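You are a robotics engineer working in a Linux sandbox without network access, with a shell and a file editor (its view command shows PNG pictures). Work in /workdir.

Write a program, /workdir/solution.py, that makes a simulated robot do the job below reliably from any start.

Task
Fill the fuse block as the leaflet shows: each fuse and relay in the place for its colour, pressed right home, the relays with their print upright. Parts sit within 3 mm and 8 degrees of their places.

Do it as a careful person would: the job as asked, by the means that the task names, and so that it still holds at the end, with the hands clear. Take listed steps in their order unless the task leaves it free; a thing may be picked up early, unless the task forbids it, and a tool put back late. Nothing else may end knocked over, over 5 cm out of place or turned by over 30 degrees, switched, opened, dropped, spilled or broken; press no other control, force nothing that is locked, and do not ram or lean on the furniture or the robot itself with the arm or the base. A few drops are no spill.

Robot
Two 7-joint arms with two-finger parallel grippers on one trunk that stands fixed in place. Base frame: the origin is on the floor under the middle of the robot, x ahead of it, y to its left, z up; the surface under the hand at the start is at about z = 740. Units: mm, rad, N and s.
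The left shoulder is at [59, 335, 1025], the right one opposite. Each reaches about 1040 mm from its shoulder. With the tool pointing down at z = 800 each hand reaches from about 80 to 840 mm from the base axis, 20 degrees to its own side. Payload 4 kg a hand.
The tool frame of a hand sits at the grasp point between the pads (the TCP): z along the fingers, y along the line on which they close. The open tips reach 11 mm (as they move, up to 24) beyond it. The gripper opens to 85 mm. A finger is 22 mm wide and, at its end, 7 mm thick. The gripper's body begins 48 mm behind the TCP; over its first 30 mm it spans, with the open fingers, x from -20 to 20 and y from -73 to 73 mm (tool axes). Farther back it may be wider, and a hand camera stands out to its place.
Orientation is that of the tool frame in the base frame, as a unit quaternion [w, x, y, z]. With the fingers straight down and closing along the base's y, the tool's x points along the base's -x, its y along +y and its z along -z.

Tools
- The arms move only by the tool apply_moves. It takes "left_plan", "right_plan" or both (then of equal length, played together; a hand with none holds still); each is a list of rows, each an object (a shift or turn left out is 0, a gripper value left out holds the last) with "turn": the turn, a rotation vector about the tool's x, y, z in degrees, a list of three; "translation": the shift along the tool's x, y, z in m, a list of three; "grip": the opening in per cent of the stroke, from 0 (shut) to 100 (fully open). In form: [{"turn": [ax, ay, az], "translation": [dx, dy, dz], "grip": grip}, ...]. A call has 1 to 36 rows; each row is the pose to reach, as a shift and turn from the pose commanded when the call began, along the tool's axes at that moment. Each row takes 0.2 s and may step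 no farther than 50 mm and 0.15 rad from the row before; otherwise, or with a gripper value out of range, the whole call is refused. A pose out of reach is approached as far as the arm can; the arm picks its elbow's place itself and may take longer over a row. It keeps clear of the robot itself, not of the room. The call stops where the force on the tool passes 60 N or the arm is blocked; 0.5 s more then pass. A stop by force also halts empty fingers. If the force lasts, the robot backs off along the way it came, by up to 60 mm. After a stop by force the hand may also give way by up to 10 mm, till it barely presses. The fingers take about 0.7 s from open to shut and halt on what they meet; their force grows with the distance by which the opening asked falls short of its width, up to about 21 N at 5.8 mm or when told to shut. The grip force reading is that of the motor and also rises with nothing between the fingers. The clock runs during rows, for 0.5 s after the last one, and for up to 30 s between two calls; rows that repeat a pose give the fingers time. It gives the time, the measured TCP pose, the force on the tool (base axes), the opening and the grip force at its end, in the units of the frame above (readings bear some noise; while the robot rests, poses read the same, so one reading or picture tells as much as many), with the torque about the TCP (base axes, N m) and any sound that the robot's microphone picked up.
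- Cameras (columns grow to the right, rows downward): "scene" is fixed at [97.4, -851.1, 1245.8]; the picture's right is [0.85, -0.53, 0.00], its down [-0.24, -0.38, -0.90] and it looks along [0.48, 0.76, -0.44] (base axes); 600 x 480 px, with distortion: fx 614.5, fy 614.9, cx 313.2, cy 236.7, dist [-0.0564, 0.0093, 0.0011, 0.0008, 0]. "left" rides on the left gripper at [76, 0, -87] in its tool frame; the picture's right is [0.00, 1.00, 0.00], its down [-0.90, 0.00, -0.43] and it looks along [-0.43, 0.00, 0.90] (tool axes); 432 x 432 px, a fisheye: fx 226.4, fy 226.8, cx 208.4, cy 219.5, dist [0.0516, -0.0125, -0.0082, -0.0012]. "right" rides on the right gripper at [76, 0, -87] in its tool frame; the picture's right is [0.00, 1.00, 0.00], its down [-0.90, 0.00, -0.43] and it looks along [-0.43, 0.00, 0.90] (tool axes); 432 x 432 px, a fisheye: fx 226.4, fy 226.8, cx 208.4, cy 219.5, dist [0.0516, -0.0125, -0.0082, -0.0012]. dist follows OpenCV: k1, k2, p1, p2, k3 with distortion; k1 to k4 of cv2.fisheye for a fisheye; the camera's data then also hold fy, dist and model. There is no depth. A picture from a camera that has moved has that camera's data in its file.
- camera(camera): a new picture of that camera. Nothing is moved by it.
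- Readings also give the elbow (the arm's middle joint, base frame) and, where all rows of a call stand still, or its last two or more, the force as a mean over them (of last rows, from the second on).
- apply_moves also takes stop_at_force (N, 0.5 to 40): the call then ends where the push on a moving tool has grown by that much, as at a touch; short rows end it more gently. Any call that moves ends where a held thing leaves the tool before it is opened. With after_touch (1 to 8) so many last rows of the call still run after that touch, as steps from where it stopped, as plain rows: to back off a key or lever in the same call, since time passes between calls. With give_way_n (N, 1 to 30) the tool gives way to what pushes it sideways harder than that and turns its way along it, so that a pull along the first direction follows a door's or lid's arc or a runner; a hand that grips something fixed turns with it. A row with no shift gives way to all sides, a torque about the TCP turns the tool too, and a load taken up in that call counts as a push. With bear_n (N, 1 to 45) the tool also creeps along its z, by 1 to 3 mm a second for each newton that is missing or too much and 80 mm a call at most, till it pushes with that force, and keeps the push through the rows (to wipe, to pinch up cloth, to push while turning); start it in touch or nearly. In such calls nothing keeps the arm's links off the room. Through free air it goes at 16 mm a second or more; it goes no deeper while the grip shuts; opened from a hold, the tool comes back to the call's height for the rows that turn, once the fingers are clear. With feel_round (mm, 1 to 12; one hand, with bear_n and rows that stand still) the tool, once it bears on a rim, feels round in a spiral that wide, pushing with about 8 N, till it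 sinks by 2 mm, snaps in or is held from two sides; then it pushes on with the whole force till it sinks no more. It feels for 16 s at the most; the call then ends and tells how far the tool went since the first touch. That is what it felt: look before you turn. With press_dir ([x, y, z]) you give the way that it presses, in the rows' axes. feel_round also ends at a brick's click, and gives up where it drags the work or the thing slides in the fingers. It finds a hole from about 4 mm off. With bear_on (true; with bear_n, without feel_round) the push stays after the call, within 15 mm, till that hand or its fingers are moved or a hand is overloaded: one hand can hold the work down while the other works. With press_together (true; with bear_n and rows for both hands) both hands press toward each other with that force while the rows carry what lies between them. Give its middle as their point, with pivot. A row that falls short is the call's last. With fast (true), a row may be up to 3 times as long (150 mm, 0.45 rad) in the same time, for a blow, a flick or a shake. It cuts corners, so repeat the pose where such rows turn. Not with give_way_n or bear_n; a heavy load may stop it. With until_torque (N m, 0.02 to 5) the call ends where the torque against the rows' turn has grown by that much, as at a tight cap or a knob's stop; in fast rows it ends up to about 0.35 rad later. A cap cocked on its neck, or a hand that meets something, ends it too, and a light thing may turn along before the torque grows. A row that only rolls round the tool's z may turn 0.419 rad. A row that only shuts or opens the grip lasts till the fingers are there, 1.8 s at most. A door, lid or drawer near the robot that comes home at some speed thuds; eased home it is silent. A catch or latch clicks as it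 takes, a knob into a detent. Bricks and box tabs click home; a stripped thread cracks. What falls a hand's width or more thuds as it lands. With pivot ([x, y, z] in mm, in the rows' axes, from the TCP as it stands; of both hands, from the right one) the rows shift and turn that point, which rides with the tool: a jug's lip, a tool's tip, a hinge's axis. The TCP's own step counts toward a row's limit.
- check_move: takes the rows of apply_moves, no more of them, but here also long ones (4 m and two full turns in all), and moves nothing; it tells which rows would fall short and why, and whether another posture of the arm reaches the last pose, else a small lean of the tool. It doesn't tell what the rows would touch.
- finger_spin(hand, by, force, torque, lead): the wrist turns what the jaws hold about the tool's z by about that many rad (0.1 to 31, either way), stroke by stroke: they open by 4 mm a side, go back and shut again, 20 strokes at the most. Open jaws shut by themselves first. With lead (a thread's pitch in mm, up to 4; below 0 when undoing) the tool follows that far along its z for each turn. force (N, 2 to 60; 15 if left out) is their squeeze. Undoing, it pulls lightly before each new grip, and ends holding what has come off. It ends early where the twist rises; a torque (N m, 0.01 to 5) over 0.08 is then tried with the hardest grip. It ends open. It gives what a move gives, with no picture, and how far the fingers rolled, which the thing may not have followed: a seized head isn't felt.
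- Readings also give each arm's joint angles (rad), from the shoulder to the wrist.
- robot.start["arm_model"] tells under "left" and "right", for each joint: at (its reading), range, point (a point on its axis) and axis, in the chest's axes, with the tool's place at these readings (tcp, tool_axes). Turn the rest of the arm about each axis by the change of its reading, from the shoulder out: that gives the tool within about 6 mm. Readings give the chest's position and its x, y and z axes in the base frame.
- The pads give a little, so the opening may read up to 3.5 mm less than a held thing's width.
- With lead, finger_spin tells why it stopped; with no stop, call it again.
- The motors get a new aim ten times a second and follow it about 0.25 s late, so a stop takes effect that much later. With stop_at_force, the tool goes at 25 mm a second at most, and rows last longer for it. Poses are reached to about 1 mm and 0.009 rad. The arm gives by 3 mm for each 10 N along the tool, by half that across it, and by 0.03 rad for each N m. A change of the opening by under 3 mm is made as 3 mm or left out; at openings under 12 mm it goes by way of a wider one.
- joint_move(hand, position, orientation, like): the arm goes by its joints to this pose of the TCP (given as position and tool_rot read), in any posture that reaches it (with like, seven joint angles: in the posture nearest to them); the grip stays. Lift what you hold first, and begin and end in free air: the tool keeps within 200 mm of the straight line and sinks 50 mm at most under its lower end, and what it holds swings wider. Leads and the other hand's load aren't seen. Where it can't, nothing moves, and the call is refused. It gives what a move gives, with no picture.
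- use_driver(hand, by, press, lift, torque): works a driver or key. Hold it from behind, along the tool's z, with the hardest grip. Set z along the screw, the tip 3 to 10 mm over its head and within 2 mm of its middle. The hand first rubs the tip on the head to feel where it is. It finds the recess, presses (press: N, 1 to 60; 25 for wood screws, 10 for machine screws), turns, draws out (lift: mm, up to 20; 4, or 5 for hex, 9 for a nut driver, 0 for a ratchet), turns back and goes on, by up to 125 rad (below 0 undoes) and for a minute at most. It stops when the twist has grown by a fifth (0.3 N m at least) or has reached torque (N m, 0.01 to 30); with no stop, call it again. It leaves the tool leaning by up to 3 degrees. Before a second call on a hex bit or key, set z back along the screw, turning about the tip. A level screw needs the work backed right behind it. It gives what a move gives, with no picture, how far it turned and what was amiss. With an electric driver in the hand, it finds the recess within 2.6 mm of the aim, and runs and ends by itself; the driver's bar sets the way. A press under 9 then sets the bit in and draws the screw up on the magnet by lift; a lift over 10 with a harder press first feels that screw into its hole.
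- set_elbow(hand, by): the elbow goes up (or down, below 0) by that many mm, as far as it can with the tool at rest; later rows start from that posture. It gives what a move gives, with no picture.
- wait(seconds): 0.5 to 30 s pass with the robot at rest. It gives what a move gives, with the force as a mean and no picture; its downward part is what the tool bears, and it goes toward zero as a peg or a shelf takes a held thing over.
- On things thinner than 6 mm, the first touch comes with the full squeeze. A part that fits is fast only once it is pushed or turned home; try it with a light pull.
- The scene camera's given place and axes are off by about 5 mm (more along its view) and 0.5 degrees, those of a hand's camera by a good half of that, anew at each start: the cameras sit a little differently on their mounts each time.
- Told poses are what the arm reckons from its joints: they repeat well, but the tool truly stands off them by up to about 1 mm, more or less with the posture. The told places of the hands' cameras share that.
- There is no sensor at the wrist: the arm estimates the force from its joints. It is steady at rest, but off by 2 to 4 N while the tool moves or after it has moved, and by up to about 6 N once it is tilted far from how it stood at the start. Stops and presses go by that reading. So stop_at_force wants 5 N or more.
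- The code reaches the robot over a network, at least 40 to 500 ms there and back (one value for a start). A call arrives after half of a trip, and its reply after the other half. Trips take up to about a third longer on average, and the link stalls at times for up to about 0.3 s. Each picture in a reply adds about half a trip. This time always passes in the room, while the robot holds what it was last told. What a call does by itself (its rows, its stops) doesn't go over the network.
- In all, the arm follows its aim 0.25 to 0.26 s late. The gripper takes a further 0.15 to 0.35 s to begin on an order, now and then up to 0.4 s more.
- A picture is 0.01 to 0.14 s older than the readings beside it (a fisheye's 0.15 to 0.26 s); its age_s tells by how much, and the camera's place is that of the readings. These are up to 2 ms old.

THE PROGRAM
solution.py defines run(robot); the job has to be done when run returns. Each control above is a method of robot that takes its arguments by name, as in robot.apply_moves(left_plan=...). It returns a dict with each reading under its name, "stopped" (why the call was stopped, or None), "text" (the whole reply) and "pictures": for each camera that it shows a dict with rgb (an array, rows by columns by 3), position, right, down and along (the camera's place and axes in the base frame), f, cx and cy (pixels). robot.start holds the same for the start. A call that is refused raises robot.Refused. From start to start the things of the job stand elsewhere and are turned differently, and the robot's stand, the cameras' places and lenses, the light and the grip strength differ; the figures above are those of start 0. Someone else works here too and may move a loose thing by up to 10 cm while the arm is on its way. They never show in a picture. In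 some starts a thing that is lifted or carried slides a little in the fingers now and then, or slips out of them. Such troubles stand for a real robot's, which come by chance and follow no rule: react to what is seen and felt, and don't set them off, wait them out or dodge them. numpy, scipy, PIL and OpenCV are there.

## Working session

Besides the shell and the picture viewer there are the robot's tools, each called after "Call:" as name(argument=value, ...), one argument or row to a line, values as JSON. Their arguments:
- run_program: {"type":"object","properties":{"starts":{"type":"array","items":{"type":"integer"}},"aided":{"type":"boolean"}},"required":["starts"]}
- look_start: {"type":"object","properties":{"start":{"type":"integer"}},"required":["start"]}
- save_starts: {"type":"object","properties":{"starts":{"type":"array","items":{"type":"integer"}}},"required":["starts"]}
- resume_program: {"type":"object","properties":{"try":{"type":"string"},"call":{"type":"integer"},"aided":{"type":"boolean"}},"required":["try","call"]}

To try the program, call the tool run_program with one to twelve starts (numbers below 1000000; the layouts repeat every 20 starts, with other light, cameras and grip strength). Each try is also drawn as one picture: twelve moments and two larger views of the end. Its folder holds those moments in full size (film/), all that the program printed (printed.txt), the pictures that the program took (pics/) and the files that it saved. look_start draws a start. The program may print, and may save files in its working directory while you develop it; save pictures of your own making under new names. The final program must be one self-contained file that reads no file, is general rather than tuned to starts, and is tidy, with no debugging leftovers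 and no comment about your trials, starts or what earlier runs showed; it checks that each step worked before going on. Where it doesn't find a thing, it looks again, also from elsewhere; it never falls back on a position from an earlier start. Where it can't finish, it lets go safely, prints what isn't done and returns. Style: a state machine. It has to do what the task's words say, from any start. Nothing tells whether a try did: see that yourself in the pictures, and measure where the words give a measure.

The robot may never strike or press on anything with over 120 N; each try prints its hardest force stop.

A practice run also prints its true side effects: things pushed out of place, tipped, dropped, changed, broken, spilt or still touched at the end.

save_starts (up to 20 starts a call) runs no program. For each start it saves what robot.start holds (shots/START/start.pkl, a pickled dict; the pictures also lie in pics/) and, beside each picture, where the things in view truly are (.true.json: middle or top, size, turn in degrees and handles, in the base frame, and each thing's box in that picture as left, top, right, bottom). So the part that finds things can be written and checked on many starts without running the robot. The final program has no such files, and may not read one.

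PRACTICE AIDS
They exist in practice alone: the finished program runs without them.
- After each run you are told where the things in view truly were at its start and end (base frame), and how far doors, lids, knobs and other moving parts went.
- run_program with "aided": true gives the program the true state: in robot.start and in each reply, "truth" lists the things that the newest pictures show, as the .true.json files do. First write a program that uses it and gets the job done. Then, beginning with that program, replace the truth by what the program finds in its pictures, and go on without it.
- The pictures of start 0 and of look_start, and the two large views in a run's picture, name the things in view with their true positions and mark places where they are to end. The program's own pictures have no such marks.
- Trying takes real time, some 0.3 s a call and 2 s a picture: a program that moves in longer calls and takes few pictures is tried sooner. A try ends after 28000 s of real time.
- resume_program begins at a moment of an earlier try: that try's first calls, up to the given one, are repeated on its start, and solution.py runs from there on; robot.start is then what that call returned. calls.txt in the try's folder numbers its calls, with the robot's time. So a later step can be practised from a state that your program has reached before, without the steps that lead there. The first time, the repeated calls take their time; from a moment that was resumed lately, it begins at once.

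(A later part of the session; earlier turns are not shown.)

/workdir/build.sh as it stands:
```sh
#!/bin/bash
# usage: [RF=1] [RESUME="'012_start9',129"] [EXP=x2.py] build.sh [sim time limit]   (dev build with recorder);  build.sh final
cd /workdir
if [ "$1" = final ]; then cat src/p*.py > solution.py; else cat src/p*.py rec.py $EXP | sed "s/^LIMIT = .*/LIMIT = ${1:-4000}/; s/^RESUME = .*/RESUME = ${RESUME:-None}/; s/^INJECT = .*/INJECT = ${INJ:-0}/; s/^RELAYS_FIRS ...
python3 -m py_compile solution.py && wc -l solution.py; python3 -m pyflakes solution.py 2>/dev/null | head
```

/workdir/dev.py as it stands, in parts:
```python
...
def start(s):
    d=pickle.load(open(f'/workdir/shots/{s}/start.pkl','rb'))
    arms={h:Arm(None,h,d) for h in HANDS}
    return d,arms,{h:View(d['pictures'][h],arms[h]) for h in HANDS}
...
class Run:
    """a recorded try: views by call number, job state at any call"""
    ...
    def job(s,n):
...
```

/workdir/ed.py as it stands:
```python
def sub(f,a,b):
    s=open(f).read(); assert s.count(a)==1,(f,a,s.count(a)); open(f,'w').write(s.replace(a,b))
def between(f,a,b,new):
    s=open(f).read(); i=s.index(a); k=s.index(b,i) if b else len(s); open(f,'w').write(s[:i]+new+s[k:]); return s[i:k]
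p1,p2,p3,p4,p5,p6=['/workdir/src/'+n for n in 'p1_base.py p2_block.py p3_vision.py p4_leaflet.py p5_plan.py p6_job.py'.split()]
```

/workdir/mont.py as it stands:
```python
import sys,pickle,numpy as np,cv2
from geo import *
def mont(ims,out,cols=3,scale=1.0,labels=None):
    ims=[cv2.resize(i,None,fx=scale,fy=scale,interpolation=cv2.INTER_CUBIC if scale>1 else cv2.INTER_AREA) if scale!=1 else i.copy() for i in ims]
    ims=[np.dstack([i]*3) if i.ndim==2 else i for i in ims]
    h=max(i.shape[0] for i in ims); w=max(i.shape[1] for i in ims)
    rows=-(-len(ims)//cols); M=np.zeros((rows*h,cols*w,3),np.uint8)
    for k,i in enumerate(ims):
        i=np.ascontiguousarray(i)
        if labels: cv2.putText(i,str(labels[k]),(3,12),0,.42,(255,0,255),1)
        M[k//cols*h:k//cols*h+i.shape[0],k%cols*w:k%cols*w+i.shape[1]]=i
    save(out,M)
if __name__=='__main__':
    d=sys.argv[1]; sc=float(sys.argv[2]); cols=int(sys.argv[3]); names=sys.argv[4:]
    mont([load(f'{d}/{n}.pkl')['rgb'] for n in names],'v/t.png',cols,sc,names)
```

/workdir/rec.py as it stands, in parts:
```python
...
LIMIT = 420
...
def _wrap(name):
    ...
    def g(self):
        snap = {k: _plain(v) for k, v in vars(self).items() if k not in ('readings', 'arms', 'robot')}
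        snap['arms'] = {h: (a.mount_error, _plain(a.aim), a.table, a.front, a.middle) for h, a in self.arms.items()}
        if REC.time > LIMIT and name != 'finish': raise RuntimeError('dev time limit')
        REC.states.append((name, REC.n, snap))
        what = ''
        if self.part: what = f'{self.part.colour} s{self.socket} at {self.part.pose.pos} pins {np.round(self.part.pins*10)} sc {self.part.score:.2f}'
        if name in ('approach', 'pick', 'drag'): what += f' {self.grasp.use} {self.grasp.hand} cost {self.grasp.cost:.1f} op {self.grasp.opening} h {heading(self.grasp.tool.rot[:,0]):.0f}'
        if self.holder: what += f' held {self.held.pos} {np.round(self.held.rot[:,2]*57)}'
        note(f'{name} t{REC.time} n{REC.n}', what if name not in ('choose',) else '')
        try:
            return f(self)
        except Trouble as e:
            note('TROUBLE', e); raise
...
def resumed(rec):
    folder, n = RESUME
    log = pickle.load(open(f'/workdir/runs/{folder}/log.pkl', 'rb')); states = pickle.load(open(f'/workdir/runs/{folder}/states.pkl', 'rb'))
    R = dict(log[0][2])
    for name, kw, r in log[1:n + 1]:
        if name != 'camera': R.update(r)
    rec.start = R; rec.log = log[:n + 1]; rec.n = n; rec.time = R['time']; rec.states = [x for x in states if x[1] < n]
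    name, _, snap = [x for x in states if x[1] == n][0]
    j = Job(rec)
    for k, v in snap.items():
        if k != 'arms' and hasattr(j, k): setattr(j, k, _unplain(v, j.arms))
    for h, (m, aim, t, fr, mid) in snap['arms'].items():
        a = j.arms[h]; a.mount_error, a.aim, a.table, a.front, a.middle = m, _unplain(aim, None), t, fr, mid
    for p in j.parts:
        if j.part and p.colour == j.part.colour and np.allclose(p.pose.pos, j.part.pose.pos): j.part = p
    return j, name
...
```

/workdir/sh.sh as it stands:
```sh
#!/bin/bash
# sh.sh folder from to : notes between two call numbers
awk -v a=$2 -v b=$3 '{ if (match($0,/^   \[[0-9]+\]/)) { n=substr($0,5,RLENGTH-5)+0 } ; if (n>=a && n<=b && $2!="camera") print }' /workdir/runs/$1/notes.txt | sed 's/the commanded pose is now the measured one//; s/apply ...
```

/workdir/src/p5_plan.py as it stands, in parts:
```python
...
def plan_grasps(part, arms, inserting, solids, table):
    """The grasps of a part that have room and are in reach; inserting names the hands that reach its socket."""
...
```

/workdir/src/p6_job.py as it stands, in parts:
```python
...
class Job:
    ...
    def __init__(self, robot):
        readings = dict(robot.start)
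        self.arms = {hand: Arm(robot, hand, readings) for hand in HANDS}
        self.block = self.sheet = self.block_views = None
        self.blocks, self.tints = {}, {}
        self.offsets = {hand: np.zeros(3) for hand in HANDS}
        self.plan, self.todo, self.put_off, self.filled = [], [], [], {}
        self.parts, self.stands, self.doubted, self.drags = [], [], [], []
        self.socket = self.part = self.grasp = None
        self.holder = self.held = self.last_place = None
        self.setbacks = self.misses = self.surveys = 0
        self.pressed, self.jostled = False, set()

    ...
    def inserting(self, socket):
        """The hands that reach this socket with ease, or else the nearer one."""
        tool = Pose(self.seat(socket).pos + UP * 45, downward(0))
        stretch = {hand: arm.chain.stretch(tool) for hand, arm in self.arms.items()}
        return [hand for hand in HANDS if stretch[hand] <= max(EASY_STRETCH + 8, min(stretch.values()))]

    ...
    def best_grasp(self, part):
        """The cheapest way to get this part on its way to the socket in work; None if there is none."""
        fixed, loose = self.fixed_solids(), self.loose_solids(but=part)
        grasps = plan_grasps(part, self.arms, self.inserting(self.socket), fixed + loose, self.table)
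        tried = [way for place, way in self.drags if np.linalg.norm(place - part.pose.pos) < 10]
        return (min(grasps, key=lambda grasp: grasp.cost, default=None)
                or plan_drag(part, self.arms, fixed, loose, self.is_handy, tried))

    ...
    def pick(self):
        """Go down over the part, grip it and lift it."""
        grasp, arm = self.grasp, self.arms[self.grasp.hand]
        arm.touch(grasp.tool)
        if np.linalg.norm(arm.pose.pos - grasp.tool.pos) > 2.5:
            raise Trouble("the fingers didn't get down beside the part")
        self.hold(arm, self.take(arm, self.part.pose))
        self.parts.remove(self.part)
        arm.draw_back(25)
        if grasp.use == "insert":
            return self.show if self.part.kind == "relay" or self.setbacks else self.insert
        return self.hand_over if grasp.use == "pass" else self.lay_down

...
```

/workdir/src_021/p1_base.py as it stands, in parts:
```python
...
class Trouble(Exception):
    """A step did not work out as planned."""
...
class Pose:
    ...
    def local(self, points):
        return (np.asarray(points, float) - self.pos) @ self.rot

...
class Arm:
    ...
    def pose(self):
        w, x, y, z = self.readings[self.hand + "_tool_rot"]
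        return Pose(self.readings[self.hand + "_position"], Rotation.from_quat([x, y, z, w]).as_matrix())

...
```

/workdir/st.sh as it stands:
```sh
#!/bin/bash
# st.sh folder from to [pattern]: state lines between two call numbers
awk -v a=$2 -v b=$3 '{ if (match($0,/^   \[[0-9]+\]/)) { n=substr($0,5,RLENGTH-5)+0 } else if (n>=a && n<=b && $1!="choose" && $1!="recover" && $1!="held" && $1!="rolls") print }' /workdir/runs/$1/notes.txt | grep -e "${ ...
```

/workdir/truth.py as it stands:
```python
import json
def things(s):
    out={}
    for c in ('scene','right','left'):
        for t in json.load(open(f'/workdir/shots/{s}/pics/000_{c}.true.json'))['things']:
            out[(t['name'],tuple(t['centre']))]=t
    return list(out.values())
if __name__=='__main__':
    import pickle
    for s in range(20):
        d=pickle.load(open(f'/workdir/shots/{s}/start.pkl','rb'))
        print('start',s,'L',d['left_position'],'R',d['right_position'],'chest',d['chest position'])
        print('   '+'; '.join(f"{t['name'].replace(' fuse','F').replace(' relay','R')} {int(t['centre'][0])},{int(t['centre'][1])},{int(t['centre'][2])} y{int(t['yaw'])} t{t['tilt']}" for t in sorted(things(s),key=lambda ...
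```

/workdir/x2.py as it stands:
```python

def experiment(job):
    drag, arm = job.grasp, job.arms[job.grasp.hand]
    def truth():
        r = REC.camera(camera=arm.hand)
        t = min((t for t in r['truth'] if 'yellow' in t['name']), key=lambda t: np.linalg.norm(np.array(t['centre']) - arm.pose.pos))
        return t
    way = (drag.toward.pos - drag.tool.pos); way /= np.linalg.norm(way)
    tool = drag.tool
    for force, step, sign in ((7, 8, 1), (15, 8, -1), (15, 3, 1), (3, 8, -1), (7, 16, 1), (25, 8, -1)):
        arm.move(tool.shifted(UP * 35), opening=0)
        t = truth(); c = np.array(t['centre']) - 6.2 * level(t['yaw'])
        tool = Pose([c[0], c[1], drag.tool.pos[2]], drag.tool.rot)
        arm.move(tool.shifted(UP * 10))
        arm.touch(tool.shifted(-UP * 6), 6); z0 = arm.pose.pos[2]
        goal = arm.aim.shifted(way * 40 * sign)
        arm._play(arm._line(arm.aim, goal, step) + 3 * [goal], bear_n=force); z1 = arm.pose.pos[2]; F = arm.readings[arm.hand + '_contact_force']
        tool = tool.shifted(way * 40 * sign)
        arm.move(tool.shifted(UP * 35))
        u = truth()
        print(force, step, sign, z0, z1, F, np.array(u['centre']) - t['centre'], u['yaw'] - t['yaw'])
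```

```bash
cd /workdir && cat > rs.sh <<'E'
#!/bin/bash
# rs.sh run n secs: build a resume from the state that began at call n; prints the call for resume_program
cd /workdir
t=$(grep -m1 -E "^[a-z_]+ t[0-9.]+ n$2( |$)" runs/$1/notes.txt | sed -E 's/^[a-z_]+ t([0-9]+).*/\1/')
k=$(awk -v n=$2 '/REFUSED/ { match($0,/[0-9]+/); if (substr($0,RSTART,RLENGTH)+0<=n) c++ } END {print c+0}' runs/$1/notes.txt)
RESUME="'$1',$2" ./build.sh $((t+$3)); echo "try runs/$1 call $(($2-k)) from t=$t"
E
chmod +x rs.sh; ./st.sh 021_start14 1060 1110; ./st.sh 021_start9 1110 1140; ./st.sh 021_start18 1330 1370; ./rs.sh 021_start15 647 200
```

```text
approach n1071 grey s12 at [272.2 -245 752.7] pins [-0 0 10] sc 1.57 drag right cost 12.6 op 0.0 h -14
drag n1077 grey s12 at [271.6 -245.4 752.7] pins [-0 -0 10] sc 1.86 drag right cost 12.6 op 0.0 h -21
TROUBLE the fingers met something on their way down
search n1082 grey s12 at [271.6 -245.4 752.7] pins [-0 -0 10] sc 1.86
approach n1090 grey s12 at [268.2 -245.7 752.7] pins [-0 0 10] sc 1.65 drag right cost 12.6 op 0.0 h -3
drag n1098 grey s12 at [267.6 -246 752.7] pins [0 -0 10] sc 1.92 drag right cost 12.6 op 0.0 h -41
TROUBLE the fingers met something on their way down
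search n1103 grey s12 at [267.6 -246 752.7] pins [0 -0 10] sc 1.92
drag n1118 blue s11 at [565.7 330.4 751.4] pins [-0 0 10] sc 1.61 drag left cost 13.5 op 0.0 h 0
TROUBLE the fingers met something on their way down
search n1123 blue s11 at [565.7 330.4 751.4] pins [-0 0 10] sc 1.61
approach n1135 blue s11 at [567.2 331.5 751.4] pins [-0 -0 10] sc 1.50 drag left cost 13.4 op 0.0 h -19
drag n1140 blue s11 at [567.1 331.8 751.4] pins [0 -0 10] sc 1.60 drag left cost 13.4 op 0.0 h -8
drag n1330 white s5 at [337.7 -512.1 767.5] pins [0 -10 1] sc 1.56 drag right cost 12.2 op 0.0 h 2
approach n1334 white s5 at [338.6 -497.9 767.5] pins [0 -10 1] sc 1.56 drag right cost 12.2 op 0.0 h 2
drag n1339 white s5 at [337.7 -496.1 770.4] pins [0 -10 1] sc 1.58 drag right cost 12.2 op 0.0 h 2
approach n1343 white s5 at [339.3 -481.3 770.4] pins [0 -10 1] sc 1.58 drag right cost 12.2 op 0.0 h 2
drag n1348 white s5 at [338.3 -480.7 769.9] pins [0 -10 0] sc 1.59 drag right cost 12.2 op 0.0 h 2
approach n1352 white s5 at [340.8 -467.3 769.9] pins [0 -10 0] sc 1.59 drag right cost 12.2 op 0.0 h 2
drag n1357 white s5 at [340.5 -467 766.7] pins [0 -10 1] sc 1.59 drag right cost 12.2 op 0.0 h 2
approach n1361 white s5 at [341.2 -452.3 766.7] pins [0 -10 1] sc 1.59 drag right cost 12.2 op 0.0 h 2
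drag n1366 white s5 at [340.4 -452.3 768.6] pins [0 -10 1] sc 1.51 drag right cost 12.2 op 0.0 h 3
approach n1369 white s5 at [341.8 -438 768.6] pins [0 -10 1] sc 1.51 drag right cost 12.2 op 0.0 h 3
2111 solution.py
try runs/021_start15 call 647 from t=1334
```

```bash
cd /workdir && ./st.sh 021_start18 1100 1290 | grep -v "^search\|^survey" | head -14; python3 - <<'E'
from ed import *
sub('rec.py',"""    folder, n = RESUME
""","""    global RESUME, LIMIT
    if isinstance(RESUME, list):
        *RESUME, t0, secs = min(RESUME, key=lambda r: abs(r[2] - rec.start['time'])); RESUME = tuple(RESUME); LIMIT = t0 + secs
    folder, n = RESUME
""")
E
cat > rs.sh <<'E'
#!/bin/bash
# rs.sh run:n:secs ...: one build that resumes any of these (state that began at call n); prints the calls for resume_program
cd /workdir; L=""
for a in "$@"; do IFS=: read r n s <<< "$a"
t=$(grep -m1 -E "^[a-z_]+ t[0-9.]+ n$n( |$)" runs/$r/notes.txt | sed -E 's/^[a-z_]+ t([0-9]+).*/\1/')
k=$(awk -v n=$n '/REFUSED/ { match($0,/[0-9]+/); if (substr($0,RSTART,RLENGTH)+0<=n) c++ } END {print c+0}' runs/$r/notes.txt)
L="$L('$r',$n,$t,$s),"; echo "try runs/$r call $((n-k)) from t=$t"; done
RESUME="[$L]" ./build.sh
E
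```

```text
verify n1100 white s13 at [427.4 -116 753.7] pins [10 1 0] sc 1.89
seated 13 1.65
approach n1101 white s5 at [456.4 -503.7 753.7] pins [-3 10 -0] sc 1.49 pass right cost 1.3 op 40.0 h 106
pick n1107 white s5 at [456.2 -503.6 753.7] pins [-3 10 0] sc 1.83 pass right cost 1.3 op 40.0 h 106
hand_over n1110 white s5 at [456.2 -503.6 753.7] pins [-3 10 0] sc 1.83 held [-5.9 0 19.2] [57 -0 -0]
INJECT drop at [-82.1 -277.7 18.1]
TROUBLE injected: dropped
approach n1130 white s5 at [439.4 -401.7 767.5] pins [0 -10 0] sc 1.68 drag right cost 20.4 op 0.0 h 0
drag n1135 white s5 at [439 -402.2 767.7] pins [0 -10 1] sc 1.49 drag right cost 20.2 op 0.0 h 1
approach n1139 white s5 at [404 -402.6 767.7] pins [0 -10 1] sc 1.49 drag right cost 12.2 op 0.0 h 1
drag n1144 white s5 at [401.6 -401.6 767.8] pins [0 -10 1] sc 1.43 drag right cost 12.8 op 0.0 h 1
approach n1148 white s5 at [340.2 -402.2 767.8] pins [0 -10 1] sc 1.43 pass right cost 1.4 op 40.0 h -89
pick n1154 white s5 at [338.9 -401.1 767.2] pins [-0 -10 -0] sc 1.05 pass right cost 1.4 op 40.0 h -90
TROUBLE the fingers didn't get down beside the part
```

```bash
cd /workdir && ./rs.sh 021_start15:647:220 021_start14:168:200 021_start18:1130:200 021_start9:1135:150; grep -n "n1071\|n1064\|n1063" runs/021_start14/notes.txt | head -3 | cut -c1-100
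```

```text
try runs/021_start15 call 647 from t=1334
try runs/021_start14 call 168 from t=285
try runs/021_start18 call 1130 from t=2195
try runs/021_start9 call 1135 from t=1893
2114 solution.py
1300:choose t1871.7 n1071 
1301:approach t1871.7 n1071 grey s12 at [ 272.2 -245.   752.7] pins [-0.  0. 10.] sc 1.57 drag right
```

Call:
resume_program(
  try="runs/021_start14",
  call=168,
  aided=true,
)

```text
start 14: the program crashed; ended at 503 s after 108 calls; force stops 0; side effects: none; picture: runs/022_start14/film.png
truly, at the start (base frame, mm): orange fuse middle [490.0, 380.0, 765.0], turned 90.0 degrees; yellow fuse middle [322.0, 359.0, 744.0], turned 73.0 degrees; red fuse middle [307.0, 118.0, 744.0], turned -68.0 degrees; green fuse middle [390.0, 452.0, 765.0], turned 90.0 degrees; blue fuse middle [540.0, 454.0, 744.0], turned -104.0 degrees; green fuse middle [490.0, 261.0, 747.0], turned 87.0 degrees; blue fuse middle [286.0, 423.0, 744.0], turned -114.0 degrees; yellow fuse middle [300.0, 307.0, 744.0], turned 56.0 degrees; orange fuse middle [335.0, 193.0, 744.0], turned -138.0 degrees; red fuse middle [537.0, 355.0, 744.0], turned -101.0 degrees; grey relay middle [343.0, -232.0, 754.0], turned -124.0 degrees; white relay middle [306.0, -159.0, 754.0], turned 10.0 degrees; white relay middle [459.0, -306.0, 754.0], turned -50.0 degrees; grey relay middle [533.0, -105.0, 758.0], turned 66.0 degrees; relay stand middle [399.0, -177.0, 750.0], turned -94.0 degrees; relay stand middle [504.0, -176.0, 750.0], turned -105.0 degrees
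truly, at the end (base frame, mm): orange fuse middle [490.0, 380.0, 765.0], turned 90.0 degrees; yellow fuse middle [450.0, 136.0, 778.0], turned 90.0 degrees; red fuse middle [307.0, 118.0, 744.0], turned -68.0 degrees; green fuse middle [390.0, 452.0, 765.0], turned 90.0 degrees; blue fuse middle [540.0, 454.0, 744.0], turned -104.0 degrees; green fuse middle [490.0, 261.0, 747.0], turned 87.0 degrees; blue fuse middle [286.0, 423.0, 744.0], turned -114.0 degrees; yellow fuse middle [562.0, 25.0, 744.0], turned 55.0 degrees; orange fuse middle [335.0, 193.0, 744.0], turned -138.0 degrees; grey relay middle [343.0, -232.0, 754.0], turned -124.0 degrees; white relay middle [306.0, -159.0, 754.0], turned 10.0 degrees; white relay middle [459.0, -306.0, 754.0], turned -50.0 degrees; grey relay middle [533.0, -105.0, 758.0], turned 66.0 degrees; fuse leaflet middle [686.0, 141.0, 873.0], turned -93.0 degrees; relay stand middle [504.0, -176.0, 750.0], turned -105.0 degrees; relay stand middle [399.0, -177.0, 750.0], turned -94.0 degrees
drag: the yellow fuse wasn't felt
drag: the fingers slid off the yellow fuse
Traceback (most recent call last):
  File "solution.py", line 2112, in run
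    pickle.dump(rec.log, open('log.pkl', 'wb')); pickle.dump(rec.states, open('states.pkl', 'wb')); open('notes.txt', 'w').write('\n'.join(NOTES))
                                                 ~~~~~~~~~~~^^^^^^^^^^^^^^^^^^^^^^^^^^^^^^^^^^^^^^
_pickle.PicklingError: Can't pickle <class '<run_path>.Job'>: import of module '<run_path>' failed
```

Call:
resume_program(
  try="runs/021_start15",
  call=647,
  aided=true,
)

```text
start 15: the program crashed; ended at 1571 s after 104 calls; force stops 0; side effects: fb fuse2 is still touched; picture: runs/023_start15/film.png
truly, at the start (base frame, mm): orange fuse middle [446.0, 302.0, 744.0], turned 2.0 degrees; yellow fuse middle [282.0, 309.0, 744.0], turned -103.0 degrees; red fuse middle [453.0, 214.0, 744.0], turned 177.0 degrees; green fuse middle [434.0, 390.0, 744.0], turned -115.0 degrees; blue fuse middle [632.0, 341.0, 744.0], turned 17.0 degrees; green fuse middle [551.0, 255.0, 744.0], turned -81.0 degrees; blue fuse middle [312.0, 387.0, 744.0], turned -102.0 degrees; yellow fuse middle [320.0, 144.0, 744.0], turned 10.0 degrees; orange fuse middle [385.0, 209.0, 744.0], turned -74.0 degrees; red fuse middle [623.0, 282.0, 744.0], turned -92.0 degrees; grey relay middle [442.0, -361.0, 754.0], turned -95.0 degrees; white relay middle [410.0, -183.0, 754.0], turned 21.0 degrees; white relay middle [488.0, -378.0, 754.0], turned -128.0 degrees; grey relay middle [585.0, -272.0, 754.0], turned -31.0 degrees; relay stand middle [344.0, -231.0, 750.0], turned -117.0 degrees; fuse leaflet middle [667.0, 2.0, 873.0], turned -94.0 degrees
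truly, at the end (base frame, mm): orange fuse middle [450.0, 55.0, 778.0], turned 90.0 degrees; yellow fuse middle [508.0, 117.0, 778.0], turned 90.0 degrees; red fuse middle [364.0, 36.0, 799.0], turned -90.0 degrees; green fuse middle [508.0, 55.0, 778.0], turned 90.0 degrees; blue fuse middle [632.0, 341.0, 744.0], turned 17.0 degrees; green fuse middle [450.0, 148.0, 778.0], turned 90.0 degrees; blue fuse middle [312.0, 387.0, 744.0], turned -102.0 degrees; yellow fuse middle [450.0, 86.0, 778.0], turned -90.0 degrees; orange fuse middle [508.0, 148.0, 778.0], turned 90.0 degrees; red fuse middle [450.0, 24.0, 778.0], turned 90.0 degrees; grey relay middle [442.0, -361.0, 754.0], turned -95.0 degrees; white relay middle [410.0, -183.0, 754.0], turned 21.0 degrees; white relay middle [488.0, -378.0, 754.0], turned -128.0 degrees; grey relay middle [585.0, -272.0, 754.0], turned -31.0 degrees; relay stand middle [344.0, -231.0, 750.0], turned -117.0 degrees; fuse stand middle [390.0, 330.0, 750.0], turned -90.0 degrees
approach: there is no room to take the red fuse
Traceback (most recent call last):
  File "solution.py", line 2112, in run
    pickle.dump(rec.log, open('log.pkl', 'wb')); pickle.dump(rec.states, open('states.pkl', 'wb')); open('notes.txt', 'w').write('\n'.join(NOTES))
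                                                 ~~~~~~~~~~~^^^^^^^^^^^^^^^^^^^^^^^^^^^^^^^^^^^^^^
_pickle.PicklingError: Can't pickle <class '<run_path>.Job'>: import of module '<run_path>' failed
```

Call:
resume_program(
  try="runs/021_start18",
  call=1130,
  aided=true,
)

```text
start 18: the program crashed; ended at 2360 s after 75 calls; force stops 0; side effects: none; picture: runs/024_start18/film.png
truly, at the start (base frame, mm): orange fuse middle [499.0, 177.0, 744.0], turned -79.0 degrees; yellow fuse middle [384.0, 177.0, 744.0], turned 41.0 degrees; red fuse middle [381.0, -74.0, 744.0], turned -177.0 degrees; green fuse middle [349.0, 240.0, 744.0], turned 158.0 degrees; blue fuse middle [491.0, 218.0, 744.0], turned -78.0 degrees; green fuse middle [539.0, 181.0, 765.0], turned -83.0 degrees; blue fuse middle [358.0, 295.0, 744.0], turned -161.0 degrees; yellow fuse middle [370.0, -2.0, 744.0], turned -72.0 degrees; orange fuse middle [353.0, 99.0, 744.0], turned 83.0 degrees; red fuse middle [626.0, 235.0, 744.0], turned 101.0 degrees; grey relay middle [383.0, -470.0, 754.0], turned -88.0 degrees; white relay middle [344.0, -318.0, 754.0], turned 144.0 degrees; white relay middle [456.0, -498.0, 754.0], turned 106.0 degrees; grey relay middle [557.0, -322.0, 754.0], turned 103.0 degrees; fuse stand middle [540.0, 180.0, 750.0], turned -90.0 degrees; fuse stand middle [440.0, 180.0, 750.0], turned -90.0 degrees
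truly, at the end (base frame, mm): orange fuse middle [558.0, -2.0, 778.0], turned 90.0 degrees; yellow fuse middle [558.0, -33.0, 778.0], turned 90.0 degrees; red fuse middle [500.0, -126.0, 778.0], turned -90.0 degrees; green fuse middle [558.0, -95.0, 778.0], turned 90.0 degrees; blue fuse middle [558.0, -126.0, 778.0], turned -90.0 degrees; green fuse middle [500.0, -2.0, 779.0], turned 90.0 degrees; blue fuse middle [500.0, -33.0, 778.0], turned -90.0 degrees; yellow fuse middle [500.0, -64.0, 778.0], turned -90.0 degrees; orange fuse middle [500.0, -95.0, 778.0], turned 90.0 degrees; red fuse middle [558.0, -64.0, 778.0], turned 90.0 degrees; grey relay middle [558.0, -176.0, 782.0], turned 90.0 degrees; white relay middle [558.0, -230.0, 782.0], turned 90.0 degrees; white relay middle [500.0, -176.0, 782.0], turned 90.0 degrees; grey relay middle [500.0, -230.0, 782.0], turned 90.0 degrees; fuse stand middle [440.0, 180.0, 750.0], turned -90.0 degrees; relay stand middle [439.0, -405.0, 750.0], turned -90.0 degrees
done: every socket is filled
Traceback (most recent call last):
  File "solution.py", line 2112, in run
    pickle.dump(rec.log, open('log.pkl', 'wb')); pickle.dump(rec.states, open('states.pkl', 'wb')); open('notes.txt', 'w').write('\n'.join(NOTES))
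                                                 ~~~~~~~~~~~^^^^^^^^^^^^^^^^^^^^^^^^^^^^^^^^^^^^^^
_pickle.PicklingError: Can't pickle <class '<run_path>.Job'>: import of module '<run_path>' failed
```

```bash
cd /workdir && sed -i "s/if k not in ('readings', 'arms', 'robot')}/if k not in ('readings', 'arms', 'robot', 'find_block')}/" rec.py && ./rs.sh 021_start14:168:330 021_start9:1135:150 021_start14:1071:200
```

```text
try runs/021_start14 call 168 from t=285
try runs/021_start9 call 1135 from t=1893
try runs/021_start14 call 1071 from t=1871
2114 solution.py
```

Call:
resume_program(
  try="runs/021_start14",
  call=168,
  aided=true,
)

```text
start 14: the program ran to its end; ended at 668 s after 186 calls; force stops 0; side effects: none; picture: runs/025_start14/film.png
truly, at the start (base frame, mm): orange fuse middle [490.0, 380.0, 765.0], turned 90.0 degrees; yellow fuse middle [322.0, 359.0, 744.0], turned 73.0 degrees; red fuse middle [307.0, 118.0, 744.0], turned -68.0 degrees; green fuse middle [390.0, 452.0, 765.0], turned 90.0 degrees; blue fuse middle [540.0, 454.0, 744.0], turned -104.0 degrees; green fuse middle [490.0, 261.0, 747.0], turned 87.0 degrees; blue fuse middle [286.0, 423.0, 744.0], turned -114.0 degrees; yellow fuse middle [300.0, 307.0, 744.0], turned 56.0 degrees; orange fuse middle [335.0, 193.0, 744.0], turned -138.0 degrees; red fuse middle [537.0, 355.0, 744.0], turned -101.0 degrees; grey relay middle [343.0, -232.0, 754.0], turned -124.0 degrees; white relay middle [306.0, -159.0, 754.0], turned 10.0 degrees; white relay middle [459.0, -306.0, 754.0], turned -50.0 degrees; grey relay middle [533.0, -105.0, 758.0], turned 66.0 degrees; relay stand middle [399.0, -177.0, 750.0], turned -94.0 degrees; relay stand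 middle [504.0, -176.0, 750.0], turned -105.0 degrees
truly, at the end (base frame, mm): orange fuse middle [490.0, 380.0, 765.0], turned 90.0 degrees; red fuse middle [307.0, 118.0, 744.0], turned -68.0 degrees; green fuse middle [390.0, 452.0, 765.0], turned 90.0 degrees; blue fuse middle [540.0, 454.0, 744.0], turned -104.0 degrees; green fuse middle [490.0, 261.0, 747.0], turned 87.0 degrees; blue fuse middle [286.0, 423.0, 744.0], turned -114.0 degrees; yellow fuse middle [559.0, -82.0, 744.0], turned 59.0 degrees; orange fuse middle [335.0, 193.0, 744.0], turned -138.0 degrees; red fuse middle [537.0, 355.0, 744.0], turned -101.0 degrees; grey relay middle [343.0, -232.0, 754.0], turned -124.0 degrees; white relay middle [306.0, -159.0, 754.0], turned 10.0 degrees; white relay middle [459.0, -306.0, 754.0], turned -50.0 degrees; grey relay middle [533.0, -106.0, 758.0], turned 67.0 degrees; relay stand middle [399.0, -177.0, 750.0], turned -94.0 degrees; fuse stand middle [390.0, 380.0, 750.0], turned -90.0 degrees; fuse stand middle [490.0, 380.0, 750.0], turned -90.0 degrees
drag: the yellow fuse wasn't felt
drag: the yellow fuse wasn't felt
pick: the fingers didn't get down beside the part
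pick: the fingers didn't get down beside the part
pick: the fingers didn't get down beside the part
calls 354 sim 667.9 real 583 cpu 130
```

Call:
resume_program(
  try="runs/021_start14",
  call=1071,
  aided=true,
)

```text
start 14: the program ran to its end; ended at 2089 s after 113 calls; force stops 0; side effects: none; picture: runs/026_start14/film.png
truly, at the start (base frame, mm): orange fuse middle [490.0, 380.0, 765.0], turned 90.0 degrees; yellow fuse middle [322.0, 359.0, 744.0], turned 73.0 degrees; red fuse middle [307.0, 118.0, 744.0], turned -68.0 degrees; green fuse middle [390.0, 452.0, 765.0], turned 90.0 degrees; blue fuse middle [540.0, 454.0, 744.0], turned -104.0 degrees; green fuse middle [490.0, 261.0, 747.0], turned 87.0 degrees; blue fuse middle [286.0, 423.0, 744.0], turned -114.0 degrees; yellow fuse middle [300.0, 307.0, 744.0], turned 56.0 degrees; orange fuse middle [335.0, 193.0, 744.0], turned -138.0 degrees; red fuse middle [537.0, 355.0, 744.0], turned -101.0 degrees; grey relay middle [343.0, -232.0, 754.0], turned -124.0 degrees; white relay middle [306.0, -159.0, 754.0], turned 10.0 degrees; white relay middle [459.0, -306.0, 754.0], turned -50.0 degrees; grey relay middle [533.0, -105.0, 758.0], turned 66.0 degrees; relay stand middle [399.0, -177.0, 750.0], turned -94.0 degrees; relay stand middle [504.0, -176.0, 750.0], turned -105.0 degrees
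truly, at the end (base frame, mm): orange fuse middle [450.0, 105.0, 778.0], turned 90.0 degrees; yellow fuse middle [450.0, 136.0, 778.0], turned 90.0 degrees; red fuse middle [450.0, 74.0, 778.0], turned 90.0 degrees; green fuse middle [450.0, 198.0, 778.0], turned 90.0 degrees; blue fuse middle [450.0, 167.0, 778.0], turned -90.0 degrees; green fuse middle [508.0, 105.0, 778.0], turned -90.0 degrees; blue fuse middle [508.0, 74.0, 778.0], turned -90.0 degrees; yellow fuse middle [552.0, 107.0, 757.0], turned -131.0 degrees; orange fuse middle [508.0, 198.0, 778.0], turned 90.0 degrees; red fuse middle [508.0, 136.0, 779.0], turned -90.0 degrees; grey relay middle [508.0, 24.0, 782.0], turned 90.0 degrees; white relay middle [450.0, 24.0, 782.0], turned 90.0 degrees; white relay middle [459.0, -306.0, 754.0], turned -50.0 degrees; grey relay middle [450.0, -30.0, 782.0], turned 90.0 degrees; relay stand middle [399.0, -177.0, 750.0], turned -94.0 degrees; relay stand middle [504.0, -176.0, 750.0], turned -105.0 degrees
calls 1184 sim 2089.3 real 325 cpu 23
```

```bash
cd /workdir && W=150 ./st.sh 025_start14 0 400 | grep -v "^held\|seated\|^verify\|^inspect" | cut -c1-140; W=150 ./st.sh 026_start14 1071 1184 | head -14
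```

```text
search n168 yellow s8 at [318.8 281 744.4] pins [6 8 -1] sc 2.46
approach n182 yellow s8 at [553.4 110.5 751.6] pins [-4 -4 8] sc 1.68 drag left cost 14.6 op 0.0 h -130
drag n188 yellow s8 at [552.9 110.5 751.9] pins [-3 -5 8] sc 1.62 drag left cost 14.7 op 0.0 h -126
TROUBLE the yellow fuse wasn't felt
search n192 yellow s8 at [552.9 110.5 751.9] pins [-3 -5 8] sc 1.62
approach n206 yellow s8 at [556.3 109.4 750.3] pins [-5 -5 7] sc 1.65 drag left cost 15.3 op 0.0 h 134
drag n212 yellow s8 at [556.2 109.3 750.2] pins [-5 -5 7] sc 1.86 drag left cost 15.3 op 0.0 h 134
TROUBLE the yellow fuse wasn't felt
search n215 yellow s8 at [556.2 109.3 750.2] pins [-5 -5 7] sc 1.86
approach n229 yellow s8 at [563.8 108.9 744.4] pins [-5 -8 -1] sc 1.95 drag left cost 23.6 op 0.0 h -122
drag n235 yellow s8 at [563.9 108.7 744.4] pins [-5 -9 -1] sc 2.79 drag left cost 23.5 op 0.0 h -122
approach n239 yellow s8 at [560.4 18.6 744.4] pins [-5 -9 -1] sc 2.79 drag left cost 19.3 op 0.0 h -122
drag n244 yellow s8 at [558.2 16.2 744.4] pins [-5 -9 -1] sc 2.54 drag left cost 18.6 op 0.0 h -121
approach n248 yellow s8 at [561.3 -74.2 744.4] pins [-5 -9 -1] sc 2.54 drag right cost 12.9 op 0.0 h -121
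pick n255 yellow s8 at [561.9 -77.5 744.4] pins [-5 -9 -1] sc 2.24 pass right cost 3.5 op 41.0 h -121
TROUBLE the fingers didn't get down beside the part
search n257 yellow s8 at [561.9 -77.5 744.4] pins [-5 -9 -1] sc 2.24
approach n271 yellow s8 at [562.3 -77.2 744.4] pins [-5 -9 -1] sc 2.24 pass right cost 3.0 op 41.0 h -121
pick n278 yellow s8 at [562.6 -78 744.4] pins [-5 -9 -1] sc 1.82 pass right cost 2.9 op 41.0 h -121
TROUBLE the fingers didn't get down beside the part
search n280 yellow s8 at [562.6 -78 744.4] pins [-5 -9 -1] sc 1.82
approach n294 yellow s8 at [562.2 -77.1 744.4] pins [-5 -9 -1] sc 2.23 pass right cost 3.0 op 41.0 h -121
pick n301 yellow s8 at [562.4 -78.1 744.4] pins [-5 -8 -1] sc 1.87 pass right cost 2.8 op 41.0 h -122
TROUBLE the fingers didn't get down beside the part
survey n303 yellow s8 at [562.4 -78.1 744.4] pins [-5 -8 -1] sc 1.87
drag n1079 grey s12 at [271.9 -245.4 752.7] pins [-0 -0 10] sc 1.90 drag right cost 12.6 op 0.0 h 3
approach n1083 grey s12 at [302 -223.6 752.7] pins [-0 -0 10] sc 1.90 shift right cost 6.2 op 40.0 h -23
pick n1090 grey s12 at [299.7 -224.1 752.7] pins [-0 -0 10] sc 1.98 shift right cost 6.2 op 40.0 h -23
lay_down n1093 grey s12 at [299.7 -224.1 752.7] pins [-0 -0 10] sc 1.98 held [-0.2 0 19.2] [-0 -0 -57]
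search n1099 grey s12 at [299.7 -224.1 752.7] pins [-0 -0 10] sc 1.98
approach n1116 grey s12 at [348.1 71.5 754.1] pins [-0 -10 0] sc 1.61 pass left cost 1.3 op 40.0 h -91
pick n1122 grey s12 at [347.8 71.5 754.1] pins [0 -10 0] sc 1.68 pass left cost 1.3 op 40.0 h -90
hand_over n1125 grey s12 at [347.8 71.5 754.1] pins [0 -10 0] sc 1.68 held [-6.3 -0 19 ] [57 0 0]
inspect n1137 grey s12 at [347.8 71.5 754.1] pins [0 -10 0] sc 1.68 held [0.1 0 19.2] [0 0 57]
insert n1140 grey s12 at [347.8 71.5 754.1] pins [0 -10 0] sc 1.68 held [0.1 0 19.2] [0 0 57]
verify n1150 grey s12 at [347.8 71.5 754.1] pins [0 -10 0] sc 1.68
seated 12 1.42
approach n1151 white s5 at [301.4 -160.5 754.1] pins [10 2 -0] sc 1.25 pass right cost 1.2 op 40.0 h 10
pick n1156 white s5 at [300.8 -160.9 754.1] pins [10 2 -0] sc 1.61 pass right cost 1.2 op 40.0 h 9
```

```bash
cd /workdir && export OMP_NUM_THREADS=1; ./sh.sh 025_start14 254 257 230; ./sh.sh 025_start14 279 279 230;  ./sh.sh 025_start14 302 302 230; python3 - <<'E'
from dev import *
r=Run('025_start14'); j=r.job(279); print(j.grasp.tool.pos,j.grasp.tool.rot, j.sheet.local(j.part.pose.pos), j.block.local(j.part.pose.pos))
fs=sorted(glob.glob(r.f+'/pics/*.png')); print(len(fs),len(r.files))
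k=[n for n,l in enumerate(r.log) if l[0]=='camera' and n>168]
fs=sorted([x for x in fs if not os.path.basename(x).startswith('000_')],key=lambda x:int(os.path.basename(x).split('_')[0]))
F=dict(zip(k[::-1],fs[::-1]))
ims=[cv2.resize(cv2.imread(F[n]),None,fx=1.4,fy=1.4) for n in k if 271<n<279]
cv2.imwrite('/tmp/o.png',np.hstack(ims))
E
```

```text
[255] r 2 p [564.0,-78.9,804.7] op 41.0 
pick t508.4 n255 yellow s8 at [561.9 -77.5 744.4] pins [-5. -9. -1.] sc 2.24 pass right cost 3.5 op 41.0 h -121
[256] r 10 stop_at_force p [564.5,-79.0,789.6] op 41.0 row 7 (right hand): TOUCH; 
TROUBLE the fingers didn't get down beside the part
recover t510.2 n256 yellow s8 at [561.9 -77.5 744.4] pins [-5. -9. -1.] sc 2.24
[257] r 4 p [564.7,-79.1,845.2] op 41.0 
search t511.6 n257 yellow s8 at [561.9 -77.5 744.4] pins [-5. -9. -1.] sc 2.24
[279] r 10 stop_at_force p [562.8,-84.6,768.2] op 40.6 row 10 (right hand): TOUCH; 
TROUBLE the fingers didn't get down beside the part
recover t559.0 n279 yellow s8 at [562.6 -78.  744.4] pins [-5. -9. -1.] sc 1.82
[302] r 10 stop_at_force p [562.9,-85.7,768.2] op 41.3 row 10 (right hand): TOUCH; 
TROUBLE the fingers didn't get down beside the part
recover t606.5 n302 yellow s8 at [562.4 -78.1 744.4] pins [-5. -8. -1.] sc 1.87
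[562.09 -84.69 764.8 ] [[-0.51 -0.86  0.  ]
 [-0.86  0.51  0.  ]
 [ 0.    0.   -1.  ]] [  -1.64 -224.92   11.43] [  84.63 -158.64  -29.7 ]
68 68
```

View /tmp/o.png

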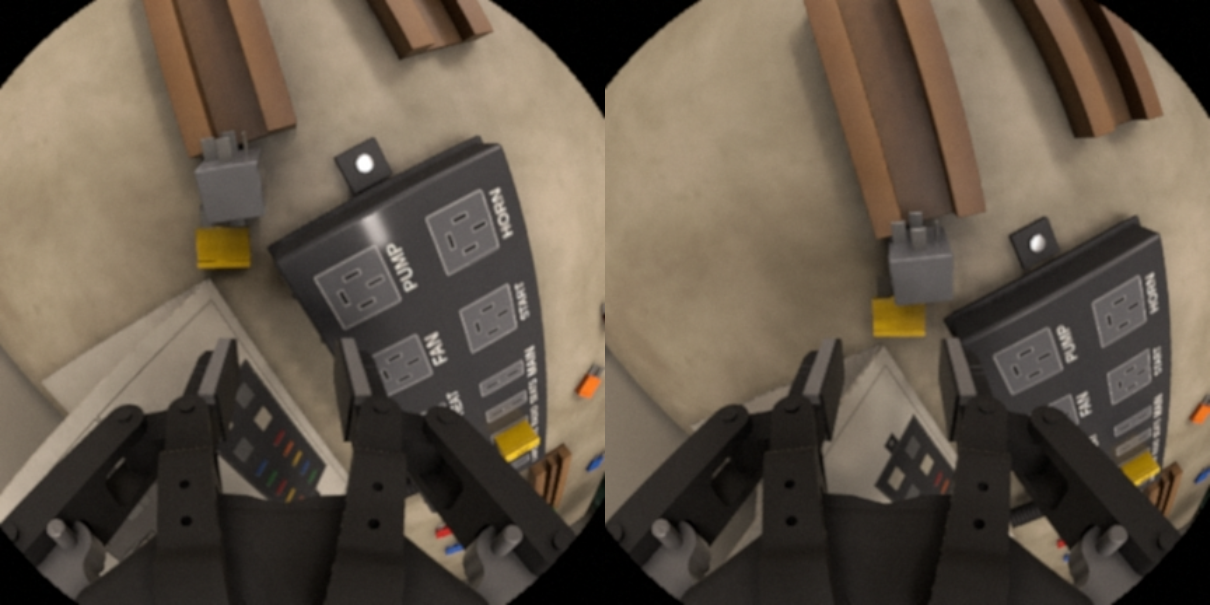

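```bash
cd /workdir && cat > e.py <<'E'
from ed import *
sub(p6,"self.parts, self.stands, self.doubted, self.drags = [], [], [], []","self.parts, self.stands, self.doubted, self.blocked, self.drags = [], [], [], [], []")
sub(p6,'''        grasps = plan_grasps(part, self.arms, self.inserting(self.socket), fixed + loose, self.table)
        tried = [way for place, way in self.drags if np.linalg.norm(place - part.pose.pos) < 10]
''','''        blocked = sum(math.dist(place, part.pose.pos) < 10 for place in self.blocked) > 1
        grasps = () if blocked else plan_grasps(part, self.arms, self.inserting(self.socket), fixed + loose, self.table)
        tried = [way for place, way in self.drags if math.dist(place, part.pose.pos) < 10]
''')
sub(p6,'''            raise Trouble("the fingers didn't get down beside the part")''','''            self.blocked.append(self.part.pose.pos)
            raise Trouble("the fingers didn't get down beside the part")''')
E
python3 e.py; grep -n "self.parts\[self.parts.index" src/p6_job.py; rm -rf src_027; cp -r src src_027; ./build.sh 3000
```

```text
369:        self.parts[self.parts.index(self.part)] = part
2116 solution.py
```

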